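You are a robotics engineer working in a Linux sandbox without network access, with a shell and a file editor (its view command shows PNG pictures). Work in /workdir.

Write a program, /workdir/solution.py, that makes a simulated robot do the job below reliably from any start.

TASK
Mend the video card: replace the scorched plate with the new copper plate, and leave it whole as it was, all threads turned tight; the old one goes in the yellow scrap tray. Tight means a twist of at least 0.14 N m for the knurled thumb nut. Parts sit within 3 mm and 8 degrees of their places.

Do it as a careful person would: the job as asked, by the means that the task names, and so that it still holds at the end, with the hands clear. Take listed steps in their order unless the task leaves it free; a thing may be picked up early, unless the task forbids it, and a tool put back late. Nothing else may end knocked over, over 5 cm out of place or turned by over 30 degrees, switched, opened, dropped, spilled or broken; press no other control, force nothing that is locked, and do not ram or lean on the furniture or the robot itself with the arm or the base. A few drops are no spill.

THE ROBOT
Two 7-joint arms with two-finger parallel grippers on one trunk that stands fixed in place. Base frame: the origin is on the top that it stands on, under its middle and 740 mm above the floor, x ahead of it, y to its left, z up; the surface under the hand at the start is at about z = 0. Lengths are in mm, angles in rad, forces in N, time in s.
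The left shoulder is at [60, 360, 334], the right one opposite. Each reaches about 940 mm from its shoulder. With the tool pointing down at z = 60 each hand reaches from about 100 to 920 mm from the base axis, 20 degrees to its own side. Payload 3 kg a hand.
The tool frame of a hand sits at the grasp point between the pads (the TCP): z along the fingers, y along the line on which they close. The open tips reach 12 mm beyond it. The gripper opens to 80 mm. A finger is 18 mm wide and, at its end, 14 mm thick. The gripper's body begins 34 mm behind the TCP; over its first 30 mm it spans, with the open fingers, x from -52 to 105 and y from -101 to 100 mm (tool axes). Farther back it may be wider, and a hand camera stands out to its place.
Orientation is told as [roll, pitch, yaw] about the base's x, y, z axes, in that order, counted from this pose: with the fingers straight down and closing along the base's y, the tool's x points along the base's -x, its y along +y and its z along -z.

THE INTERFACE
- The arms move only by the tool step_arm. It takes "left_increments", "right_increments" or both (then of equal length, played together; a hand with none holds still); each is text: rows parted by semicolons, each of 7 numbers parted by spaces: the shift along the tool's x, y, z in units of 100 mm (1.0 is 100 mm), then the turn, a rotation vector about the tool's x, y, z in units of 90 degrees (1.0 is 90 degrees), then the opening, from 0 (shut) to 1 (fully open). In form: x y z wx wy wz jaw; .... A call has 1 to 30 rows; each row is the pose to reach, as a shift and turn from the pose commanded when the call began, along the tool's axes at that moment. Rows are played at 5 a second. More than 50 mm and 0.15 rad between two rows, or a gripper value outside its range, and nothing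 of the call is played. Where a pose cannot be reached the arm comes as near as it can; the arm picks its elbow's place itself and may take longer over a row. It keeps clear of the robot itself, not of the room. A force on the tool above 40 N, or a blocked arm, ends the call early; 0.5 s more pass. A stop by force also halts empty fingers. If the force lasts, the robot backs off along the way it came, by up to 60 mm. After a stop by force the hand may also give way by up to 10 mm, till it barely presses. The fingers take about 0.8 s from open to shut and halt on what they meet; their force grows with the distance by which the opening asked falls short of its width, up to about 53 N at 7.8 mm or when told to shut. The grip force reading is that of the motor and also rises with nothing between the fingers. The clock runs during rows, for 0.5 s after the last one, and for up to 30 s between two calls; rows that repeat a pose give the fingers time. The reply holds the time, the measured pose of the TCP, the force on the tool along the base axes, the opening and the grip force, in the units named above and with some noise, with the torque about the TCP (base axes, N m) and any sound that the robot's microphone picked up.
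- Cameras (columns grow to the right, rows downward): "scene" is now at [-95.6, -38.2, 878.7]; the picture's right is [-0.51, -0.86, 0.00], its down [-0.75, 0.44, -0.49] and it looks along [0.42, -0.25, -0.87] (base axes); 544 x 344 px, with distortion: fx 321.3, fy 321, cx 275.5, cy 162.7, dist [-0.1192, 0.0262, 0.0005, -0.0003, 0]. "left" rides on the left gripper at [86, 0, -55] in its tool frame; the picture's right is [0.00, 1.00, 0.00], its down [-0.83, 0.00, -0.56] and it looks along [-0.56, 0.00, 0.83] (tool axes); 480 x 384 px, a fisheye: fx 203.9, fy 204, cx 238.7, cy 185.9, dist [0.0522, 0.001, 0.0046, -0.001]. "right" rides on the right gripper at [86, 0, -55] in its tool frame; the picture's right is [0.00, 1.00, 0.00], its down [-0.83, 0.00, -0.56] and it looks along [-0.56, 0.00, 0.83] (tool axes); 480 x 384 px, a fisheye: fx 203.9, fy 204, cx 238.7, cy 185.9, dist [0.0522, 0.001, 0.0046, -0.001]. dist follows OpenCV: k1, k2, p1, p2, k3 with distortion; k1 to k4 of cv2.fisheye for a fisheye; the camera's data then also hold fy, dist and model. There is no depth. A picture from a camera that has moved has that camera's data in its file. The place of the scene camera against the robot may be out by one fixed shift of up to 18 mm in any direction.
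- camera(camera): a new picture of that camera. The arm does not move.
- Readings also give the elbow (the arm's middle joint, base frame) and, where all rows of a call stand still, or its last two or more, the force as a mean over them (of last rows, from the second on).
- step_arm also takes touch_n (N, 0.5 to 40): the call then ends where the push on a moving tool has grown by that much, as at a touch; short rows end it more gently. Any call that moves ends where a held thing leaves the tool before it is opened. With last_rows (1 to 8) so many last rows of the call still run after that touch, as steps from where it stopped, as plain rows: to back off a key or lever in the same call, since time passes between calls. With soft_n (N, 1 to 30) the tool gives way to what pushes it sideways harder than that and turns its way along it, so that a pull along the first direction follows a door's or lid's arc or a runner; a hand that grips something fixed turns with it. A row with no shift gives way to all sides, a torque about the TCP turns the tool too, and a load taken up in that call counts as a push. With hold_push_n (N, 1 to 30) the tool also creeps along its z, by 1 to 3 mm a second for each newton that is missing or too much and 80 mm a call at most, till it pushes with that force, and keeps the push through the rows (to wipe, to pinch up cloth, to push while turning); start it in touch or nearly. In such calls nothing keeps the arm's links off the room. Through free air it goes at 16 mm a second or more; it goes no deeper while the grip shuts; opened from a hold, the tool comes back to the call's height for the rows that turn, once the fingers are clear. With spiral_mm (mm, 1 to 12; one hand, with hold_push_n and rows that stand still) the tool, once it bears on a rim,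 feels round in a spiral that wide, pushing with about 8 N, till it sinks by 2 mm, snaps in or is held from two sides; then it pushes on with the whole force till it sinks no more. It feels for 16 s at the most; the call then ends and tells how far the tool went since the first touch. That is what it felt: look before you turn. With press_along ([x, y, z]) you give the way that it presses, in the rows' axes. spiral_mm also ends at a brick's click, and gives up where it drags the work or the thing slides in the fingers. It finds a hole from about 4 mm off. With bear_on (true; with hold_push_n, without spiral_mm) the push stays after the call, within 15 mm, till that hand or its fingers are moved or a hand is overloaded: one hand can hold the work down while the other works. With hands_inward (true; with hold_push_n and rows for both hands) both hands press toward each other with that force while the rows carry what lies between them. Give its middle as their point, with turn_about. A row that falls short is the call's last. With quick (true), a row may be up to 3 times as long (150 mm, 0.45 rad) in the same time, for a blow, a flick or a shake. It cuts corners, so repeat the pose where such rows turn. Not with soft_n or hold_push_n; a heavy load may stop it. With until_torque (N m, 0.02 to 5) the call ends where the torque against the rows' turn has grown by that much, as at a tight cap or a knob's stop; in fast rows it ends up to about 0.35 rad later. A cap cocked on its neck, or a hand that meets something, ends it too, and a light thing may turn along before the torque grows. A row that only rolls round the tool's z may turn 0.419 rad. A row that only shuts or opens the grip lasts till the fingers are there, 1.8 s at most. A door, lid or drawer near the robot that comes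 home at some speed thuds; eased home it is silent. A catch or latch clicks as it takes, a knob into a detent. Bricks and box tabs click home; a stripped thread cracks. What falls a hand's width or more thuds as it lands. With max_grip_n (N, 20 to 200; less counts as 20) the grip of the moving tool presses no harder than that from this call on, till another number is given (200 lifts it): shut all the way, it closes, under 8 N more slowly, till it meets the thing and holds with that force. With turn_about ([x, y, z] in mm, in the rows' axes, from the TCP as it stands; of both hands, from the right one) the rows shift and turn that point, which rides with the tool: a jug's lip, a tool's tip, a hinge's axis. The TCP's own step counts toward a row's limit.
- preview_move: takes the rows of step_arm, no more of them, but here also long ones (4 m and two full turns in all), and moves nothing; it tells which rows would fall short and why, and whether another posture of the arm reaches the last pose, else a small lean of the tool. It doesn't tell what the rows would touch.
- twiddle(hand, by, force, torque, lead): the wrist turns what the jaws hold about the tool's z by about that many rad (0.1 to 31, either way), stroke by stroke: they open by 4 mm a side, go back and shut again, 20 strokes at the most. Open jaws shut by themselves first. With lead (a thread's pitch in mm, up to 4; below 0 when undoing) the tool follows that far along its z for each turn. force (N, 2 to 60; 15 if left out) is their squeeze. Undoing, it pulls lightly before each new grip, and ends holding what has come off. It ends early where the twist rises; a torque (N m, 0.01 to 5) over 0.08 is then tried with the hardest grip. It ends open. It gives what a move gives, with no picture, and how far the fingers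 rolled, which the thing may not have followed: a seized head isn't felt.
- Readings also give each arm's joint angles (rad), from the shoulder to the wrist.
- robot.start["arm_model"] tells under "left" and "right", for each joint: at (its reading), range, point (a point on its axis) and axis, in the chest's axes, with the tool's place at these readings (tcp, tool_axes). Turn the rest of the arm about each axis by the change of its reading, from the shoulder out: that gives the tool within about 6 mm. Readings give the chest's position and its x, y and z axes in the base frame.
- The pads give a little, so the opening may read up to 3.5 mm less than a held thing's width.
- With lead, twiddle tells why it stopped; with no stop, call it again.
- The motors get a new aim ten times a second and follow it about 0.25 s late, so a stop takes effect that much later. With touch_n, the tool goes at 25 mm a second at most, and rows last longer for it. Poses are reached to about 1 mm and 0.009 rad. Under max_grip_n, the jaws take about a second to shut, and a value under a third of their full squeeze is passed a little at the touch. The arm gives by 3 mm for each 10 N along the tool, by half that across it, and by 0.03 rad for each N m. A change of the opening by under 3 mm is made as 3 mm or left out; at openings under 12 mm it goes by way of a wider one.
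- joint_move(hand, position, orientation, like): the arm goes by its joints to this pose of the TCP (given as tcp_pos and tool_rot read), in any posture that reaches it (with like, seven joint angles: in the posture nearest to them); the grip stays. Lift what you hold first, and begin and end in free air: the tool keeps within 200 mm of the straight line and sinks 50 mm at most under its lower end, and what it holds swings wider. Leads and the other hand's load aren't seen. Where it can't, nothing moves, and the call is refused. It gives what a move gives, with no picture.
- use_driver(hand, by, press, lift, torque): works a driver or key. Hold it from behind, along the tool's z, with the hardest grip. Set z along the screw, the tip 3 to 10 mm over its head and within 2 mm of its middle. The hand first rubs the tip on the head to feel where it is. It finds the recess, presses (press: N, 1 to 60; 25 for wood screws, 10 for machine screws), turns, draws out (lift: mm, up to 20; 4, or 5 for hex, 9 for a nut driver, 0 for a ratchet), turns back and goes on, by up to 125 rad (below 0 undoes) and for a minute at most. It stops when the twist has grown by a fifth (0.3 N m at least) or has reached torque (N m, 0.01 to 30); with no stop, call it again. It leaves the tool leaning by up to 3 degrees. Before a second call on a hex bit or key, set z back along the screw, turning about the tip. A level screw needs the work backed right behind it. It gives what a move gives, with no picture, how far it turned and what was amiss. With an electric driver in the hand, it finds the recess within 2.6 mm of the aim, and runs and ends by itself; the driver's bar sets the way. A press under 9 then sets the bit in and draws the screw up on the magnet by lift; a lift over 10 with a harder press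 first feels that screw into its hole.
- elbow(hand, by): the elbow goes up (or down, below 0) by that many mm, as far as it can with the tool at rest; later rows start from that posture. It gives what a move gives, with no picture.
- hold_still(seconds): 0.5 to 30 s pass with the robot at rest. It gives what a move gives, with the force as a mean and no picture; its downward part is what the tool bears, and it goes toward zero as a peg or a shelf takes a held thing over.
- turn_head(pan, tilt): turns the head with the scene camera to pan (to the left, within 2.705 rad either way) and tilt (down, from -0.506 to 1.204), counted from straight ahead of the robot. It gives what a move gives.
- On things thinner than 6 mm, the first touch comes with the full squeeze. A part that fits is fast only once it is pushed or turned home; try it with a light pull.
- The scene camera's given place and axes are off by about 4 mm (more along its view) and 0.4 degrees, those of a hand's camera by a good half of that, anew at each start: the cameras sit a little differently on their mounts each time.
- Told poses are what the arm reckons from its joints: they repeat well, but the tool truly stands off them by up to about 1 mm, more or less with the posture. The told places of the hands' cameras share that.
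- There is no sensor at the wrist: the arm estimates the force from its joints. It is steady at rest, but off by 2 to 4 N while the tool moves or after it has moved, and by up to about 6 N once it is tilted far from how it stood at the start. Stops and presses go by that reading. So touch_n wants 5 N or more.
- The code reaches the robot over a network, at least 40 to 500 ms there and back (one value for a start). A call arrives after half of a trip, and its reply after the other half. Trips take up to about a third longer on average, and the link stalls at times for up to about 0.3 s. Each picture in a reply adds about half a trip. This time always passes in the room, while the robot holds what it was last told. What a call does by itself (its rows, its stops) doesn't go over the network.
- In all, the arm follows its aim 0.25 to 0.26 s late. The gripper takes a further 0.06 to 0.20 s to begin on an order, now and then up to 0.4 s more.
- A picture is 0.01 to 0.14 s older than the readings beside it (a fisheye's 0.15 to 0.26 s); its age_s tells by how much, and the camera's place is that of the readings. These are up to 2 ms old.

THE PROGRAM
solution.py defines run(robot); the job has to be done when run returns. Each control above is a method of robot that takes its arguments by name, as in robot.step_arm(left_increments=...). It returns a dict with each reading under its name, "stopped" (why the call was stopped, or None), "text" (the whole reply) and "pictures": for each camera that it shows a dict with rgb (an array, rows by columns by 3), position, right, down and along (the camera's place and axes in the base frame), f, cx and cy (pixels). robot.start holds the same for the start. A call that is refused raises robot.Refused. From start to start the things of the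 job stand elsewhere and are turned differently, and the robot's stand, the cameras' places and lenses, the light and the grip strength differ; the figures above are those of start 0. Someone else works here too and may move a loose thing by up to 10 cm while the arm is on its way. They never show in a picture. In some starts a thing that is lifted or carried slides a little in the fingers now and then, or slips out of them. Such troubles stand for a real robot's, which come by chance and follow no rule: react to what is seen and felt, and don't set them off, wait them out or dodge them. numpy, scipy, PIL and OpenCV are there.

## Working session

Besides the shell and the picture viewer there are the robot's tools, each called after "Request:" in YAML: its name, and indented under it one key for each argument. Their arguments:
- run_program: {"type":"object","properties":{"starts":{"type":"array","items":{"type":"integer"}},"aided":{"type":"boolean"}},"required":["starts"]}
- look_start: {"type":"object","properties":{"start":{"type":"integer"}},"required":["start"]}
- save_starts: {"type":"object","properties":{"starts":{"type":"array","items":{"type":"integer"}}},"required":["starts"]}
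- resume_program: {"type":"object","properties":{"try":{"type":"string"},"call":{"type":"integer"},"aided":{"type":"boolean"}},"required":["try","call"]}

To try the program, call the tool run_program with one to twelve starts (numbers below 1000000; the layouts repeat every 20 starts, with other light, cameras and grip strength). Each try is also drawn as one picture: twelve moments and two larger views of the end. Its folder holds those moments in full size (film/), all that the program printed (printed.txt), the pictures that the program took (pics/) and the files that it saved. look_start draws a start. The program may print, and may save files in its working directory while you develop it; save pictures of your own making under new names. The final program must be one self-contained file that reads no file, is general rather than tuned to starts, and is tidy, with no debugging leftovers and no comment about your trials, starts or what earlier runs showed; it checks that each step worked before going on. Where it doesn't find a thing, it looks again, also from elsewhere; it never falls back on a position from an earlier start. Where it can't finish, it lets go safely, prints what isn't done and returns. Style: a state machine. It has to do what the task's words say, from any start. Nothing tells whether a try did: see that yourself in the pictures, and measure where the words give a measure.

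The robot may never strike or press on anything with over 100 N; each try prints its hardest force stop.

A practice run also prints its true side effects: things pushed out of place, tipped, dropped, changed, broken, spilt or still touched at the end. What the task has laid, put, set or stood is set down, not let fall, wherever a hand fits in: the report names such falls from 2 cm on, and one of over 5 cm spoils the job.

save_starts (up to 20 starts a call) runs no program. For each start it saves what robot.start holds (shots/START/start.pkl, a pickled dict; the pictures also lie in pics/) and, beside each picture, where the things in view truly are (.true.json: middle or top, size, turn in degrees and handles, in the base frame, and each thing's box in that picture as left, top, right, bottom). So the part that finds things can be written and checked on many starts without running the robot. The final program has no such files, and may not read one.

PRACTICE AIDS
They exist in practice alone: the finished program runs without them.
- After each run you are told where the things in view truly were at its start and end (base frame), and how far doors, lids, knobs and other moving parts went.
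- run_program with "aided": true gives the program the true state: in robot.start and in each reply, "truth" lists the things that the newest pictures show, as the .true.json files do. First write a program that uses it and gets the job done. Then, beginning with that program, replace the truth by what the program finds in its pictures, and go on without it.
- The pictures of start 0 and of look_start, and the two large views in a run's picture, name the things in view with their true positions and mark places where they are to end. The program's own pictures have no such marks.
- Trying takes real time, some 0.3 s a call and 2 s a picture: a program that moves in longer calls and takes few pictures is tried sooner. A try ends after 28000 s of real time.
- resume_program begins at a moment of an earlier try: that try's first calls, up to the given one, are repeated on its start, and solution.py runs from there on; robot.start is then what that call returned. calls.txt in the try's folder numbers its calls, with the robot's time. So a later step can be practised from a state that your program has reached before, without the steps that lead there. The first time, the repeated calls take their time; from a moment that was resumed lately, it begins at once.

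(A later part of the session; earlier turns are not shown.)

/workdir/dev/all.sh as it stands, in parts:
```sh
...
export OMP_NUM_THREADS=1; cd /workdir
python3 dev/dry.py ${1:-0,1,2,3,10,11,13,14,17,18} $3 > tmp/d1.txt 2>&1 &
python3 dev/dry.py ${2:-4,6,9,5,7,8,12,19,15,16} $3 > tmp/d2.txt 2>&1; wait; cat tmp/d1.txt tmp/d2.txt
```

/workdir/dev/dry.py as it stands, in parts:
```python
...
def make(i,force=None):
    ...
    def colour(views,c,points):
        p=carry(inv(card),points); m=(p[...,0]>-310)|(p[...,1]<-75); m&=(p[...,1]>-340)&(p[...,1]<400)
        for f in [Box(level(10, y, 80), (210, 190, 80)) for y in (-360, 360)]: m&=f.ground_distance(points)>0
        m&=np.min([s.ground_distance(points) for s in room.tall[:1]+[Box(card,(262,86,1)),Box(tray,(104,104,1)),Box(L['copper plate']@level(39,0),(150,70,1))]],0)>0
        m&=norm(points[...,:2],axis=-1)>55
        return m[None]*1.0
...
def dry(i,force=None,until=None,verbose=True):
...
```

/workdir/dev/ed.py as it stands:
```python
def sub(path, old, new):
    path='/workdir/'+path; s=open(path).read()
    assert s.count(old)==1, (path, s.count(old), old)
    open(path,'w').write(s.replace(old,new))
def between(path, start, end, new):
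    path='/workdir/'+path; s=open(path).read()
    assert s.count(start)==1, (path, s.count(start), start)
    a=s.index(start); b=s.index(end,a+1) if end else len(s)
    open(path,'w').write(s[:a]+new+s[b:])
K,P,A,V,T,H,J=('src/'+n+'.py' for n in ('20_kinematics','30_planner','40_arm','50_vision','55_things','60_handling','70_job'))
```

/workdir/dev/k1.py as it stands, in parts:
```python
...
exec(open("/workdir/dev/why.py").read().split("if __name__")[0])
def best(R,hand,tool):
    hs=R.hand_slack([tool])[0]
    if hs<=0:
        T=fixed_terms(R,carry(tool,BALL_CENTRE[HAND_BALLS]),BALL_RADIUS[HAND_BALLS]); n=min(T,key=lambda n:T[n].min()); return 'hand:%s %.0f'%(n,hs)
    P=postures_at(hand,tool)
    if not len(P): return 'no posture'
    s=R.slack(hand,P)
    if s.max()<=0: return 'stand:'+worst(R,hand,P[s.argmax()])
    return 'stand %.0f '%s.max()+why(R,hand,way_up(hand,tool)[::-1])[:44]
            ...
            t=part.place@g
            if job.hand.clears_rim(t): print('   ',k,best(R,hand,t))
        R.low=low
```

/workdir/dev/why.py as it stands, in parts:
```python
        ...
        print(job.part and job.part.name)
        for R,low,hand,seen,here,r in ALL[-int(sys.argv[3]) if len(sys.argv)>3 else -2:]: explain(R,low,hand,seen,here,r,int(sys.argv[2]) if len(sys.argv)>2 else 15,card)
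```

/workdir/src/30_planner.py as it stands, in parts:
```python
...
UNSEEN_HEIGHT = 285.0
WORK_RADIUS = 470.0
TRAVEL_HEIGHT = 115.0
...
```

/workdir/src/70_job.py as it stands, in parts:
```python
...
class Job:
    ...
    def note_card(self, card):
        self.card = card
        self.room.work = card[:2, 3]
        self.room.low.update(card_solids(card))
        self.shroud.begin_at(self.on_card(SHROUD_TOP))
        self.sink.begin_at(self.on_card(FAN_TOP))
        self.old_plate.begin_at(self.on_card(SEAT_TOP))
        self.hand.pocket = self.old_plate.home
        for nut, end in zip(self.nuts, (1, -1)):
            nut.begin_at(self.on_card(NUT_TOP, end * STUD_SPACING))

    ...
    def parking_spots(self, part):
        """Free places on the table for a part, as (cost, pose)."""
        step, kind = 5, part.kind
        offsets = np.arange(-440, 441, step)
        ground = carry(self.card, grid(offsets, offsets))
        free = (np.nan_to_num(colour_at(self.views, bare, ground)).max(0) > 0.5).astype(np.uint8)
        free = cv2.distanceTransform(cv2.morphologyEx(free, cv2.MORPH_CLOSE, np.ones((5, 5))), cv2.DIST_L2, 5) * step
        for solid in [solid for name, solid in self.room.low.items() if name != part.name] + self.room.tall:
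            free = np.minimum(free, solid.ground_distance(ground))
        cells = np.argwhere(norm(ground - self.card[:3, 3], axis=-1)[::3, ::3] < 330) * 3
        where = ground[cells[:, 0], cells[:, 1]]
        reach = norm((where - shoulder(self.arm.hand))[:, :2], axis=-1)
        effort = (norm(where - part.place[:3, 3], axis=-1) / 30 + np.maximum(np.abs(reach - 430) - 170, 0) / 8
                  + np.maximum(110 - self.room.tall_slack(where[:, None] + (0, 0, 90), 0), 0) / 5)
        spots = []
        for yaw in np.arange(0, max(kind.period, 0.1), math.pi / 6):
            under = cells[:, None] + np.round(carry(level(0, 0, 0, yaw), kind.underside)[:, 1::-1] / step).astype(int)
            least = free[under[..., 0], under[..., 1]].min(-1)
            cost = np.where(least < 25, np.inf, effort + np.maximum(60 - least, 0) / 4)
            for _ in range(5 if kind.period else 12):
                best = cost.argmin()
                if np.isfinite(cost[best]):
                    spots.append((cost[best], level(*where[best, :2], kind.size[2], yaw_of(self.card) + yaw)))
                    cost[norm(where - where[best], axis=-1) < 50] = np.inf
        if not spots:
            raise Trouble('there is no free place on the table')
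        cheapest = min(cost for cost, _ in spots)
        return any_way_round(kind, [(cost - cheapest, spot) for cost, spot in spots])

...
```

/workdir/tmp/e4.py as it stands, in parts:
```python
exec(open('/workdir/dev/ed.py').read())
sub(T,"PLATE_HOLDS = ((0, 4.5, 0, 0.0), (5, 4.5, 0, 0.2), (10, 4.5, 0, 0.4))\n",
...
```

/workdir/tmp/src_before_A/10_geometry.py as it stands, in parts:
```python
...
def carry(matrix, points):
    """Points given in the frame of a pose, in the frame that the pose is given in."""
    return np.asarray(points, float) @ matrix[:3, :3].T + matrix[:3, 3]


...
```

View /workdir/tmp/m.png

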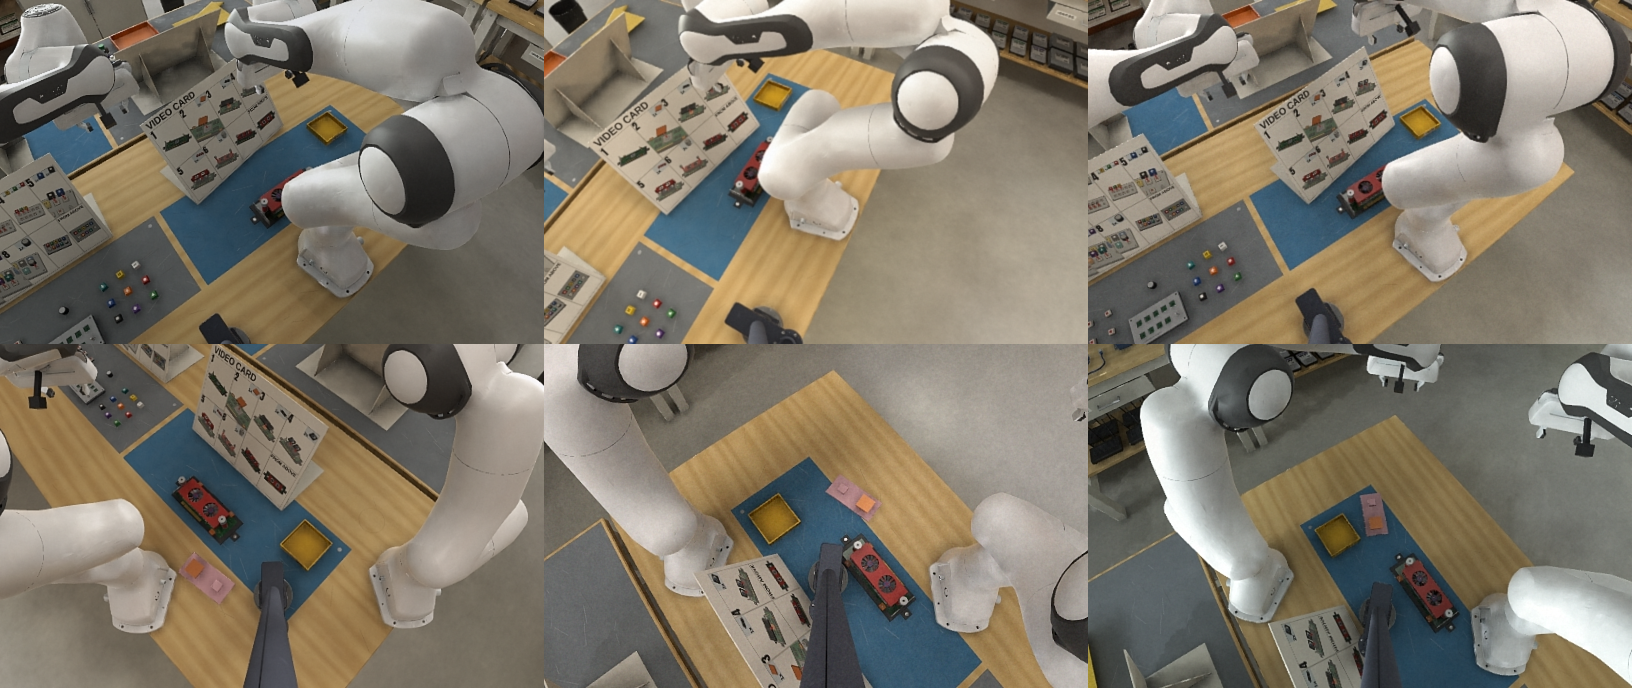

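```bash
cd /workdir && cat > tmp/e5.py <<'EOF'
exec(open('/workdir/dev/ed.py').read())
sub(P,"WORK_RADIUS = 470.0","WORK_RADIUS = 550.0")
sub(J,"self.room.work = card[:2, 3]","self.room.work = carry(card, (40, -100, 0))[:2]")
sub(J,"offsets = np.arange(-440, 441, step)","offsets = np.arange(-510, 511, step)")
sub(J,"[::3, ::3] < 330) * 3","[::3, ::3] < 400) * 3")
sub(J,"for _ in range(5 if kind.period else 12):","for _ in range(9 if kind.period else 16):")
sub(J,"axis=-1) < 50] = np.inf","axis=-1) < 55] = np.inf")
sub('dev/dry.py',"m&=(p[...,1]>-340)&(p[...,1]<400)","m&=(p[...,1]>-340)&(p[...,1]<400)&(p[...,0]<440)")
EOF
python3 tmp/e5.py; export OMP_NUM_THREADS=1; (python3 dev/why.py 17,11,6 14 > tmp/d1.txt 2>&1 & python3 dev/why.py 18,13,14 14 > tmp/d2.txt 2>&1; wait); cut -c1-250 tmp/d1.txt tmp/d2.txt
```

```text
17 right DONE F-/17/16/3s F-/3/9/9s F-/0/9/9s F+/13/9/2s F+/0/9/1s F+/6/2/7s F+/4/0/2s n/6/9/3s n/2/9/2s F+/6/0/1s F+/4/9/2s F+/9/9/7s F+/4/6/1s F+/5/7/7s F+/1/16/6s F+/8/15/1s
None
  options 62 found 33 here None
   [('path own', 24), ('OK q5', 20), ('OK q6', 7), ('OK q4', 5), ('OK col0/L7', 3), ('path q5', 2), ('path q7', 1)]
   3.0 OK q6 9 at 0/22 [ 251. -469.  115.] [-1.97  0.35  1.7   2.84  2.33 -0.49 -0.17] (of 72) 
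   4.8 path own -69 at 12/34 [ 245. -466.   73.] [ 0.68  0.57 -1.47  2.98 -1.72 -0.58 -1.37] (of 72) 
   5.8 OK q5 9 at 0/28 [ 251. -469.  115.] [-1.91  0.13  1.51  2.76  2.79 -0.4  -1.65] (of 72) 
   5.9 path own -69 at 13/34 [ 245. -466.   73.] [ 0.68  0.57 -1.47  2.98 -1.72 -0.58 -0.45] (of 72) 
   6.0 path own -69 at 12/34 [ 245. -466.   73.] [ 0.68  0.57 -1.47  2.98 -1.72 -0.58 -0.32] (of 72) 
   6.3 path own -69 at 12/34 [ 245. -466.   73.] [-2.46 -0.57  1.67  2.98 -1.72 -0.58 -1.24] (of 74) 
   6.9 path own -69 at 12/28 [ 245. -466.   73.] [ 0.68  0.57 -1.47  2.98 -1.72 -0.58 -0.32] (of 72) 
   6.9 OK q5 9 at 0/28 [ 251. -469.  115.] [-1.91  0.13  1.51  2.76  2.79 -0.4  -2.17] (of 66) 
   7.0 OK q6 22 at 0/16 [ 251. -469.  115.] [-1.96  0.23  1.63  2.79  2.56 -0.43 -0.05] (of 72) 
   7.0 path own -69 at 12/28 [ 245. -466.   73.] [ 0.68  0.57 -1.47  2.98 -1.72 -0.58  0.46] (of 72) 
   7.3 path own -69 at 14/28 [ 245. -466.   73.] [ 0.68  0.57 -1.47  2.98 -1.72 -0.58  0.85] (of 72) 
   7.8 path own -66 at 12/22 [ 245. -466.   73.] [ 0.67  0.52 -1.47  2.97 -1.76 -0.52  1.01] (of 72) 
   7.8 OK q6 9 at 0/22 [ 251. -469.  115.] [-1.97  0.35  1.7   2.84  2.33 -0.49 -1.09] (of 72) 
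   8.6 OK col0/L7 14 at 9/16 [ 245. -466.   73.] [ 2.16 -0.17 -2.54  2.77  2.74 -0.25  1.84] (of 72) 
   8.9 OK q5 9 at 0/22 [ 251. -469.  115.] [-1.9   0.13  1.5   2.76  2.81 -0.39 -1.01] (of 72) 
   9.0 path own -66 at 12/22 [ 245. -466.   73.] [ 0.67  0.51 -1.47  2.97 -1.77 -0.52  1.27] (of 72) 
  options 8 found 4 here None
   [('OK q5', 2), ('hand col0', 2), ('OK own', 2), ('OK col0/L7', 1), ('OK q6', 1)]
   0.0 OK q5 9 at 0/1 [ 245. -380.  130.] [ 2.04  0.2  -2.29  2.87 -2.78 -0.43 -1.25] (of 21) 
   1.0 OK q5 9 at 0/1 [ 245. -380.  130.] [ 2.04  0.2  -2.29  2.87 -2.78 -0.43 -0.25] (of 21) 
   7.7 OK col0/L7 6 at 0/1 [ 245. -420.  130.] [-2.37  0.18  2.2   2.84  2.78 -0.43 -0.49] (of 48) 
   7.7 OK own 9 at 0/1 [ 245. -340.  130.] [-2.03  0.2   2.28  2.87  2.77 -0.43 -0.05] (of 22) 
   7.7 OK q6 16 at 0/1 [ 285. -380.  130.] [-1.61 -0.18  1.38  2.75 -2.74 -0.46 -1.25] (of 52) 
   8.7 OK own 10 at 0/1 [ 245. -420.  130.] [ 1.7   0.2  -2.17  2.85 -2.75 -0.44 -0.49] (of 48) 
    low ['move', 'hover', 'rise', 'release'] q5 -8 7/10 [ 102. -740.  115.] tilt 0.20 [-2.25  0.49  0.77  2.21  2.86 -0.58 -1.33] from [-2.16  0.69  0.71  2.2   2.59 -0.44 -1.06]
11 right SEAT_COOLER TROUBLE the arm found no way HIGH 2s
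11 right SEAT_COOLER F+/16/15/1s F+/4/8/9s F+/0/8/8s F+/4/9/2s F+/0/9/1s F+/8/-8/8s F+/3/-0/2s n/6/9/3s n/2/9/2s !F+/6/5/2s
shroud
  options 12 found 0 here None
   [('path nan', 10), ('path q2', 1), ('hand col0', 1)]
   22.7 path nan at 20/31 [ 210. -500.  109.] [nan nan nan nan nan nan nan] (of 41) grip [52.  0.] p0.40 -> [ 245. -380.] y-90
   20.7 path nan at 17/31 [ 184. -552.  108.] [nan nan nan nan nan nan nan] (of 38) grip [52.  0.] p0.25 -> [ 245. -380.] y-90
   26.7 path q2 -8 at 17/33 [ 126. -546.  109.] [ 0.64  1.73 -1.51  3.04  1.59  2.16 -0.14] (of 41) grip [52.  0.] p0.40 -> [ 245. -380.] y-90
   26.7 path nan at 24/33 [ 240. -468.  109.] [nan nan nan nan nan nan nan] (of 41) grip [52.  0.] p0.40 -> [ 245. -380.] y-90
   24.7 path nan at 16/33 [ 113. -559.  108.] [nan nan nan nan nan nan nan] (of 38) grip [52.  0.] p0.25 -> [ 245. -380.] y-90
   24.7 path nan at 22/33 [ 235. -504.  108.] [nan nan nan nan nan nan nan] (of 38) grip [52.  0.] p0.25 -> [ 245. -380.] y-90
   16.7 path nan at 16/31 [ 181. -561.  108.] [nan nan nan nan nan nan nan] (of 35) grip [38.  0.] p0.20 -> [ 245. -380.] y-90
   30.7 path nan at 28/35 [ 245. -432.  109.] [nan nan nan nan nan nan nan] (of 41) grip [52.  0.] p0.40 -> [ 245. -380.] y-90
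   28.7 path nan at 26/35 [ 252. -471.  108.] [nan nan nan nan nan nan nan] (of 38) grip [52.  0.] p0.25 -> [ 245. -380.] y-90
   20.7 path nan at 21/33 [ 237. -511.  108.] [nan nan nan nan nan nan nan] (of 35) grip [38.  0.] p0.20 -> [ 245. -380.] y-90
   24.7 path nan at 25/35 [ 258. -476.  108.] [nan nan nan nan nan nan nan] (of 35) grip [38.  0.] p0.20 -> [ 245. -380.] y-90
  options 0 found 0 here None
   []
    low ['move', 'hover', 'rise', 'release'] q6 -8 8/10 [428. 321. 115.] tilt 0.00 [-0.29  0.37  0.48  2.25  2.83 -0.58 -0.88] from [-0.19  0.57  0.42  2.25  2.57 -0.42 -0.62]
6 left FIT_NEW_PLATE TROUBLE the arm found no way HIGH 0s
6 left FIT_NEW_PLATE F+/15/11/1s F+/1/9/10s F+/0/9/6s F+/3/9/14s F+/0/9/1s F+/5/-8/4s F+/3/9/4s F-/10/9/4s
copper plate
  options 0 found 0 here None
   []
  options 0 found 0 here None
   []
18 right PARK_COOLER TROUBLE the arm found no way HIGH 2s
18 right PARK_COOLER F+/20/17/2s F+/4/9/2s F+/0/9/3s F+/3/3/10s F+/0/5/5s
shroud
  options 61 found 0 here None
   [('hand col0', 56), ('path q6', 3), ('path q5', 2)]
   32.6 path q6 -8 at 27/37 [ 253. -652.   70.] [-0.24  0.61 -0.7   2.22 -2.85 -0.58  1.81] (of 7) grip [-52.   0.] p0.25 -> [ 185. -705.] y-180
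   33.1 path q6 -5 at 36/39 [ 163. -705.   83.] [-0.54  0.57 -0.75  2.23 -2.8  -0.58  1.63] (of 25) grip [-38.   0.] p0.20 -> [ 125. -705.] y-180
   34.3 path q6 -8 at 28/39 [ 126. -631.   70.] [-0.52  0.55 -0.82  2.42 -2.68 -0.58  2.07] (of 7) grip [-52.   0.] p0.25 -> [  35. -630.] y120
   37.1 path q5 -8 at 32/39 [ 177. -705.   70.] [-0.53  0.62 -0.68  2.19 -2.86 -0.58  1.77] (of 7) grip [-52.   0.] p0.25 -> [ 125. -705.] y-180
   37.3 path q5 -8 at 32/39 [  80. -686.   70.] [-0.8   0.57 -0.67  2.28 -2.86 -0.58  2.  ] (of 7) grip [-52.   0.] p0.25 -> [  35. -660.] y150
  options 2 found 0 here None
   [('start q6', 1), ('no posture', 1)]
   16.0 start q6 -2 (-2) grip [-38.   0.] p0.20 -> [  35. -630.] y-60
   20.0 no posture grip [-52.   0.] p0.25 -> [  35. -630.] y-60
13 right DONE F+/18/15/2s F+/4/8/9s F+/0/8/6s F+/4/2/3s F+/0/-0/3s F+/2/2/2s F-/16/4/8s n/6/9/3s n/3/9/3s F+/10/5/2s F+/5/0/1s F+/4/9/8s F+/2/11/2s F+/4/9/8s F+/1/21/6s F+/5/9/1s
None
  options 62 found 33 here None
   [('path own', 25), ('OK q5', 19), ('OK q6', 7), ('OK q4', 5), ('OK col0/L7', 3), ('path q5', 2), ('path q7', 1)]
   3.0 OK q6 9 at 0/22 [ 251. -469.  115.] [ 1.17 -0.35 -1.45  2.84  2.33 -0.49 -0.17] (of 72) 
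   4.8 path own -69 at 12/34 [ 245. -466.   73.] [ 0.68  0.57 -1.47  2.98 -1.72 -0.58 -1.37] (of 72) 
   5.8 path own -69 at 14/28 [ 245. -466.   73.] [ 0.68  0.57 -1.47  2.98 -1.72 -0.58  0.33] (of 72) 
   5.9 path own -69 at 13/34 [ 245. -466.   73.] [-2.46 -0.57  1.67  2.98 -1.72 -0.58 -0.45] (of 72) 
   6.0 path own -69 at 12/34 [ 245. -466.   73.] [ 0.68  0.57 -1.47  2.98 -1.72 -0.58 -0.32] (of 72) 
   6.3 OK q4 7 at 33/34 [ 245. -466.   73.] [-1.69  0.45  1.46  2.96  1.82 -0.47 -0.78] (of 72) 
   6.9 path own -69 at 12/28 [ 245. -466.   73.] [ 0.68  0.57 -1.47  2.98 -1.72 -0.58  0.07] (of 72) 
   6.9 OK q5 9 at 0/28 [ 251. -469.  115.] [-1.91  0.13  1.51  2.76  2.79 -0.4  -2.17] (of 66) 
   7.0 OK q6 22 at 0/16 [ 251. -469.  115.] [-1.96  0.23  1.63  2.79  2.56 -0.43 -0.05] (of 72) 
   7.0 path own -69 at 12/28 [ 245. -466.   73.] [ 0.68  0.57 -1.47  2.98 -1.72 -0.58  0.46] (of 72) 
   7.3 OK q5 9 at 0/28 [ 251. -469.  115.] [-1.9   0.13  1.5   2.76  2.8  -0.39 -1.53] (of 74) 
   7.8 OK q6 9 at 0/22 [ 251. -469.  115.] [-1.97  0.35  1.7   2.84  2.33 -0.49 -1.09] (of 72) 
   7.8 OK q5 9 at 0/22 [ 251. -469.  115.] [-1.9   0.13  1.5   2.76  2.81 -0.39 -0.49] (of 72) 
   8.6 OK col0/L7 14 at 9/16 [ 245. -466.   73.] [ 2.16 -0.17 -2.54  2.77  2.74 -0.25  1.84] (of 72) 
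   8.9 path q7 -8 at 12/22 [ 245. -466.   73.] [ 2.29 -0.16 -2.71  2.76  2.86 -0.24  2.08] (of 72) 
   9.0 path own -66 at 12/22 [ 245. -466.   73.] [ 0.67  0.51 -1.47  2.97 -1.77 -0.52  1.27] (of 72) 
  options 8 found 4 here None
   [('OK own', 4), ('hand col0', 2), ('OK q5', 1), ('OK q6', 1)]
   0.0 OK own 9 at 0/1 [ 245. -380.  130.] [ 2.03  0.2  -2.28  2.87 -2.77 -0.43 -1.13] (of 22) 
   1.0 OK own 9 at 0/1 [ 245. -380.  130.] [ 2.03  0.2  -2.28  2.87 -2.77 -0.43 -0.13] (of 22) 
   7.7 OK own 11 at 0/1 [ 245. -420.  130.] [ 0.8  -0.19 -0.97  2.85  2.76 -0.43 -0.33] (of 50) 
   7.7 OK q5 9 at 0/1 [ 245. -340.  130.] [-2.04  0.2   2.29  2.87  2.78 -0.43  0.07] (of 22) 
   7.7 OK q6 15 at 0/1 [ 285. -380.  130.] [ 1.53  0.18 -1.76  2.75 -2.73 -0.46 -1.13] (of 50) 
   8.7 OK own 11 at 0/1 [ 245. -420.  130.] [-2.34  0.19  2.18  2.85  2.76 -0.43  0.67] (of 50) 
14 right DONE F+/18/15/1s F+/4/8/9s F+/0/8/8s F+/4/9/2s F+/0/9/1s F+/4/1/9s F+/4/-0/3s n/6/9/3s n/2/9/3s !F+/6/5/2s F+/5/1/1s F+/3/5/9s F+/1/6/1s F+/3/7/8s F+/6/21/6s F+/5/9/1s
None
  options 62 found 33 here None
   [('path own', 25), ('OK q5', 19), ('OK q6', 7), ('OK q4', 5), ('OK col0/L7', 3), ('path q5', 2), ('path q7', 1)]
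   3.0 OK q6 9 at 0/22 [ 251. -469.  115.] [-1.97  0.35  1.7   2.84  2.33 -0.49 -0.17] (of 72) 
   4.8 path own -69 at 14/34 [ 245. -466.   73.] [ 0.68  0.57 -1.47  2.98 -1.72 -0.58 -0.06] (of 72) 
   5.8 OK q5 9 at 0/28 [ 251. -469.  115.] [-1.91  0.13  1.51  2.76  2.79 -0.4  -1.65] (of 72) 
   5.9 path own -69 at 13/34 [ 245. -466.   73.] [ 0.68  0.57 -1.47  2.98 -1.72 -0.58 -0.45] (of 72) 
   6.0 path own -69 at 12/34 [ 245. -466.   73.] [ 0.68  0.57 -1.47  2.98 -1.72 -0.58 -0.32] (of 72) 
   6.3 path own -69 at 12/34 [ 245. -466.   73.] [-2.46 -0.57  1.67  2.98 -1.72 -0.58 -1.24] (of 74) 
   6.9 path own -69 at 12/28 [ 245. -466.   73.] [ 0.68  0.57 -1.47  2.98 -1.72 -0.58 -0.32] (of 72) 
   6.9 OK q5 9 at 0/28 [ 251. -469.  115.] [-1.91  0.13  1.51  2.76  2.79 -0.4  -2.17] (of 66) 
   7.0 OK q6 22 at 0/16 [ 251. -469.  115.] [-1.96  0.23  1.63  2.79  2.56 -0.43 -0.05] (of 72) 
   7.0 path own -69 at 12/28 [ 245. -466.   73.] [ 0.68  0.57 -1.47  2.98 -1.72 -0.58  0.46] (of 72) 
   7.3 OK q5 9 at 0/28 [ 251. -469.  115.] [-1.9   0.13  1.5   2.76  2.8  -0.39 -1.53] (of 74) 
   7.8 path own -66 at 12/22 [ 245. -466.   73.] [ 0.67  0.52 -1.47  2.97 -1.76 -0.52  1.01] (of 72) 
   7.8 OK q6 9 at 0/22 [ 251. -469.  115.] [-1.97  0.35  1.7   2.84  2.33 -0.49 -1.09] (of 72) 
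   8.6 OK col0/L7 14 at 9/16 [ 245. -466.   73.] [-0.98  0.17  0.6   2.77  2.74 -0.25  1.84] (of 72) 
   8.9 OK q5 9 at 0/22 [ 251. -469.  115.] [-1.9   0.13  1.5   2.76  2.81 -0.39 -1.01] (of 72) 
   9.0 path own -66 at 12/22 [ 245. -466.   73.] [ 0.67  0.51 -1.47  2.97 -1.77 -0.52  1.27] (of 72) 
  options 8 found 4 here None
   [('OK own', 4), ('hand col0', 2), ('OK q5', 1), ('OK q6', 1)]
   0.0 OK own 9 at 0/1 [ 245. -380.  130.] [ 2.03  0.2  -2.28  2.87 -2.77 -0.43 -1.13] (of 22) 
   1.0 OK own 9 at 0/1 [ 245. -380.  130.] [ 2.03  0.2  -2.28  2.87 -2.77 -0.43 -0.13] (of 22) 
   7.7 OK own 11 at 0/1 [ 245. -420.  130.] [ 0.8  -0.19 -0.97  2.85  2.76 -0.43 -0.33] (of 50) 
   7.7 OK q5 9 at 0/1 [ 245. -340.  130.] [-2.04  0.2   2.29  2.87  2.78 -0.43  0.07] (of 22) 
   7.7 OK q6 15 at 0/1 [ 285. -380.  130.] [ 1.53  0.18 -1.76  2.75 -2.73 -0.46 -1.13] (of 50) 
   8.7 OK own 11 at 0/1 [ 245. -420.  130.] [-2.34  0.19  2.18  2.85  2.76 -0.43  0.67] (of 50) 
```

```bash
cd /workdir && sed -i 's/        for R,low,hand,seen,here,r in ALL\[/        for R,low,hand,seen,here,r in [] if job.part is None else ALL[/' dev/why.py && sed -i "s/if job.hand.clears_rim(t): print('   ',k,best(R,hand,t))/b=best(R,hand,t)\n            if job.hand.clears_rim(t) and not re.match(r'hand:\\\\S+ -[1-9][0-9]',b): print('   ',k[0],int(k[1]),b)/; s/^def best/import re\ndef best/" dev/k1.py && python3 dev/k1.py 6l,6r,9l,4l new_plate; grep -A40 "== FIT_NEW_PLATE copper plate right" runs/025_start6/trace.txt | tail -4 | cut -c1-200
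```

```text
6 left new_plate [ 77. 213.  19.] yaw -127 r 141
    (10, 4.5, 0, 0.4) 90 hand:col1 -8
    (14, 4.5, 0, 0.5) 0 hand:col1 -9
    (14, 4.5, 0, 0.5) 90 hand:col1 -4
    (17, 4.5, 0, 0.58) 0 hand:col1 -5
    (17, 4.5, 0, 0.58) 90 hand:col1 -1
    (19, 4.5, 0, 0.65) 0 hand:col1 -1
    (19, 4.5, 0, 0.65) 90 stand 3 OK col1/L7 3 at 5/6 [ 77. 213.  29.] [-0.26 
    (21, 4.5, 0, 0.72) 0 stand 3 start mast/L5 -37 (-37)
    (21, 4.5, 0, 0.72) 90 stand 6 OK col1/L7 6 at 4/6 [ 77. 213.  55.] [-0.28 
    (18, 3, 8, 0.3) 90 hand:col1 -8
    (18, 3, -8, -0.3) 180 stand 1 no posture
    (18, 3, -8, -0.3) 270 hand:col1 -4
    (20, 3, 8, 0.45) 0 hand:col1 -8
    (20, 3, 8, 0.45) 90 hand:col1 -3
6 right new_plate [ 77. 213.  19.] yaw -127 r 567
    (10, 4.5, 0, 0.4) 90 hand:col1 -8
    (14, 4.5, 0, 0.5) 0 hand:col1 -9
    (14, 4.5, 0, 0.5) 90 hand:col1 -4
    (17, 4.5, 0, 0.58) 0 hand:col1 -5
    (17, 4.5, 0, 0.58) 90 hand:col1 -1
    (19, 4.5, 0, 0.65) 0 hand:col1 -1
    (19, 4.5, 0, 0.65) 90 stand 3 OK col1/L7 3 at 4/5 [ 77. 213.  29.] [0.64 0
    (21, 4.5, 0, 0.72) 0 stand 3 OK mast/L5 3 at 4/5 [ 77. 213.  29.] [ 1.88 
    (21, 4.5, 0, 0.72) 90 stand 6 OK col1/L7 6 at 4/5 [ 77. 213.  29.] [0.56 0
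    (18, 3, 8, 0.3) 90 hand:col1 -8
    (18, 3, -8, -0.3) 180 stand 1 OK foot1/L7 1 at 4/5 [ 72. 207.  30.] [ 0.85
    (18, 3, -8, -0.3) 270 hand:col1 -4
    (20, 3, 8, 0.45) 0 hand:col1 -8
    (20, 3, 8, 0.45) 90 hand:col1 -3
9 left new_plate [ 96. 203.  19.] yaw -118 r 154
    (0, 4.5, 0, 0.0) 180 hand:col1 -8
    (10, 4.5, 0, 0.4) 0 hand:col1 -4
    (10, 4.5, 0, 0.4) 90 stand 2 path nan at 2/6 [100. 185.  82.] [nan nan na
    (14, 4.5, 0, 0.5) 0 stand 1 OK col1/L7 1 at 5/6 [ 96. 203.  29.] [-2.76 
    (14, 4.5, 0, 0.5) 90 stand 7 OK col1/L7 7 at 5/6 [ 96. 203.  29.] [-0.08 
    (17, 4.5, 0, 0.58) 0 stand 6 OK col1/L7 6 at 5/6 [ 96. 203.  29.] [ 0.14 
    (17, 4.5, 0, 0.58) 90 stand 9 OK q4 9 at 2/6 [100. 185.  82.] [-0.13 -1.01
    (19, 4.5, 0, 0.65) 0 stand 8 OK mast/L5 4 at 1/6 [104. 170.  99.] [-0.5  
    (19, 4.5, 0, 0.65) 90 stand 14 OK q4 9 at 4/6 [ 96. 203.  55.] [-0.29 -0.9 
    (21, 4.5, 0, 0.72) 0 stand:mast/L5 -6
    (21, 4.5, 0, 0.72) 90 stand 18 OK q4 12 at 4/6 [ 96. 203.  55.] [-0.47 -0.6
    (18, 3, 8, 0.3) 0 hand:col1 -5
    (18, 3, 8, 0.3) 90 stand 4 start q4 9 (-3)
    (18, 3, -8, -0.3) 180 stand 19 start mast/L4 -2 (-2)
    (18, 3, -8, -0.3) 270 hand:stud 1 -30
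    (20, 3, 8, 0.45) 0 stand 3 OK col1/L7 3 at 5/6 [ 92. 196.  31.] [ 0.47 
    (20, 3, 8, 0.45) 90 stand 11 path nan at 4/6 [103. 199.  56.] [nan nan na
4 left new_plate [104. 174.  19.] yaw -163 r 184
    (0, 4.5, 0, 0.0) 270 stand 30 OK q4 12 at 4/6 [104. 174.  53.] [ 1.03  0.1
    (5, 4.5, 0, 0.2) 90 hand:col1 -9
    (5, 4.5, 0, 0.2) 270 stand:col1/L5 -1
    (10, 4.5, 0, 0.4) 90 stand 8 OK col1/L7 8 at 5/6 [104. 174.  29.] [-0.47 
    (14, 4.5, 0, 0.5) 0 hand:col1 -9
    (14, 4.5, 0, 0.5) 90 stand 10 OK q4 9 at 2/6 [108. 156.  82.] [-0.91  0.16
    (17, 4.5, 0, 0.58) 0 hand:col1 -8
    (17, 4.5, 0, 0.58) 90 stand 15 OK q4 10 at 4/6 [104. 174.  55.] [-0.08  0.2
    (19, 4.5, 0, 0.65) 0 hand:col1 -7
    (19, 4.5, 0, 0.65) 90 hand:stud 1 -7
    (21, 4.5, 0, 0.72) 0 hand:col1 -6
    (21, 4.5, 0, 0.72) 90 hand:stud 1 -30
    (18, 3, 8, 0.3) 90 stand 7 OK mast/L4 7 at 5/6 [106. 166.  30.] [-0.23 
    (18, 3, 8, 0.3) 270 hand:col1 -7
    (18, 3, -8, -0.3) 270 stand 21 path q4 -8 at 2/6 [110. 149.  83.] [ 0.31 -0
    (20, 3, 8, 0.45) 0 hand:col1 -7
    (20, 3, 8, 0.45) 90 stand 9 OK q4 9 at 1/6 [113. 141.  99.] [-0.97  0.25
   #322 preview right hand would fall short: row 2, 3, 4, 5, 6, 7, 8, 9, 10, 11, 12, 13, 14, 15, 16, 17, 18, 19 (row 2: the arm would meet the robot's body; short by 48.0 mm and 0.0 rad; another postu
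  plans 7 0.5s [ 0.24  0.98  1.13  2.23 -1.16  0.43 -3.53] slack 11.4
   #323 joint_move REFUSED [ 0.24  0.98  1.13  2.23 -1.16  0.43 -3.53] [ 77.24 212.16 115.  ] it found no way there; nothing moved
   #324 joint_move REFUSED [ 0.14  1.09  1.22  2.25 -1.13  0.41 -3.46] [ 75.93 219.73 149.08] it found no way there; nothing moved
```

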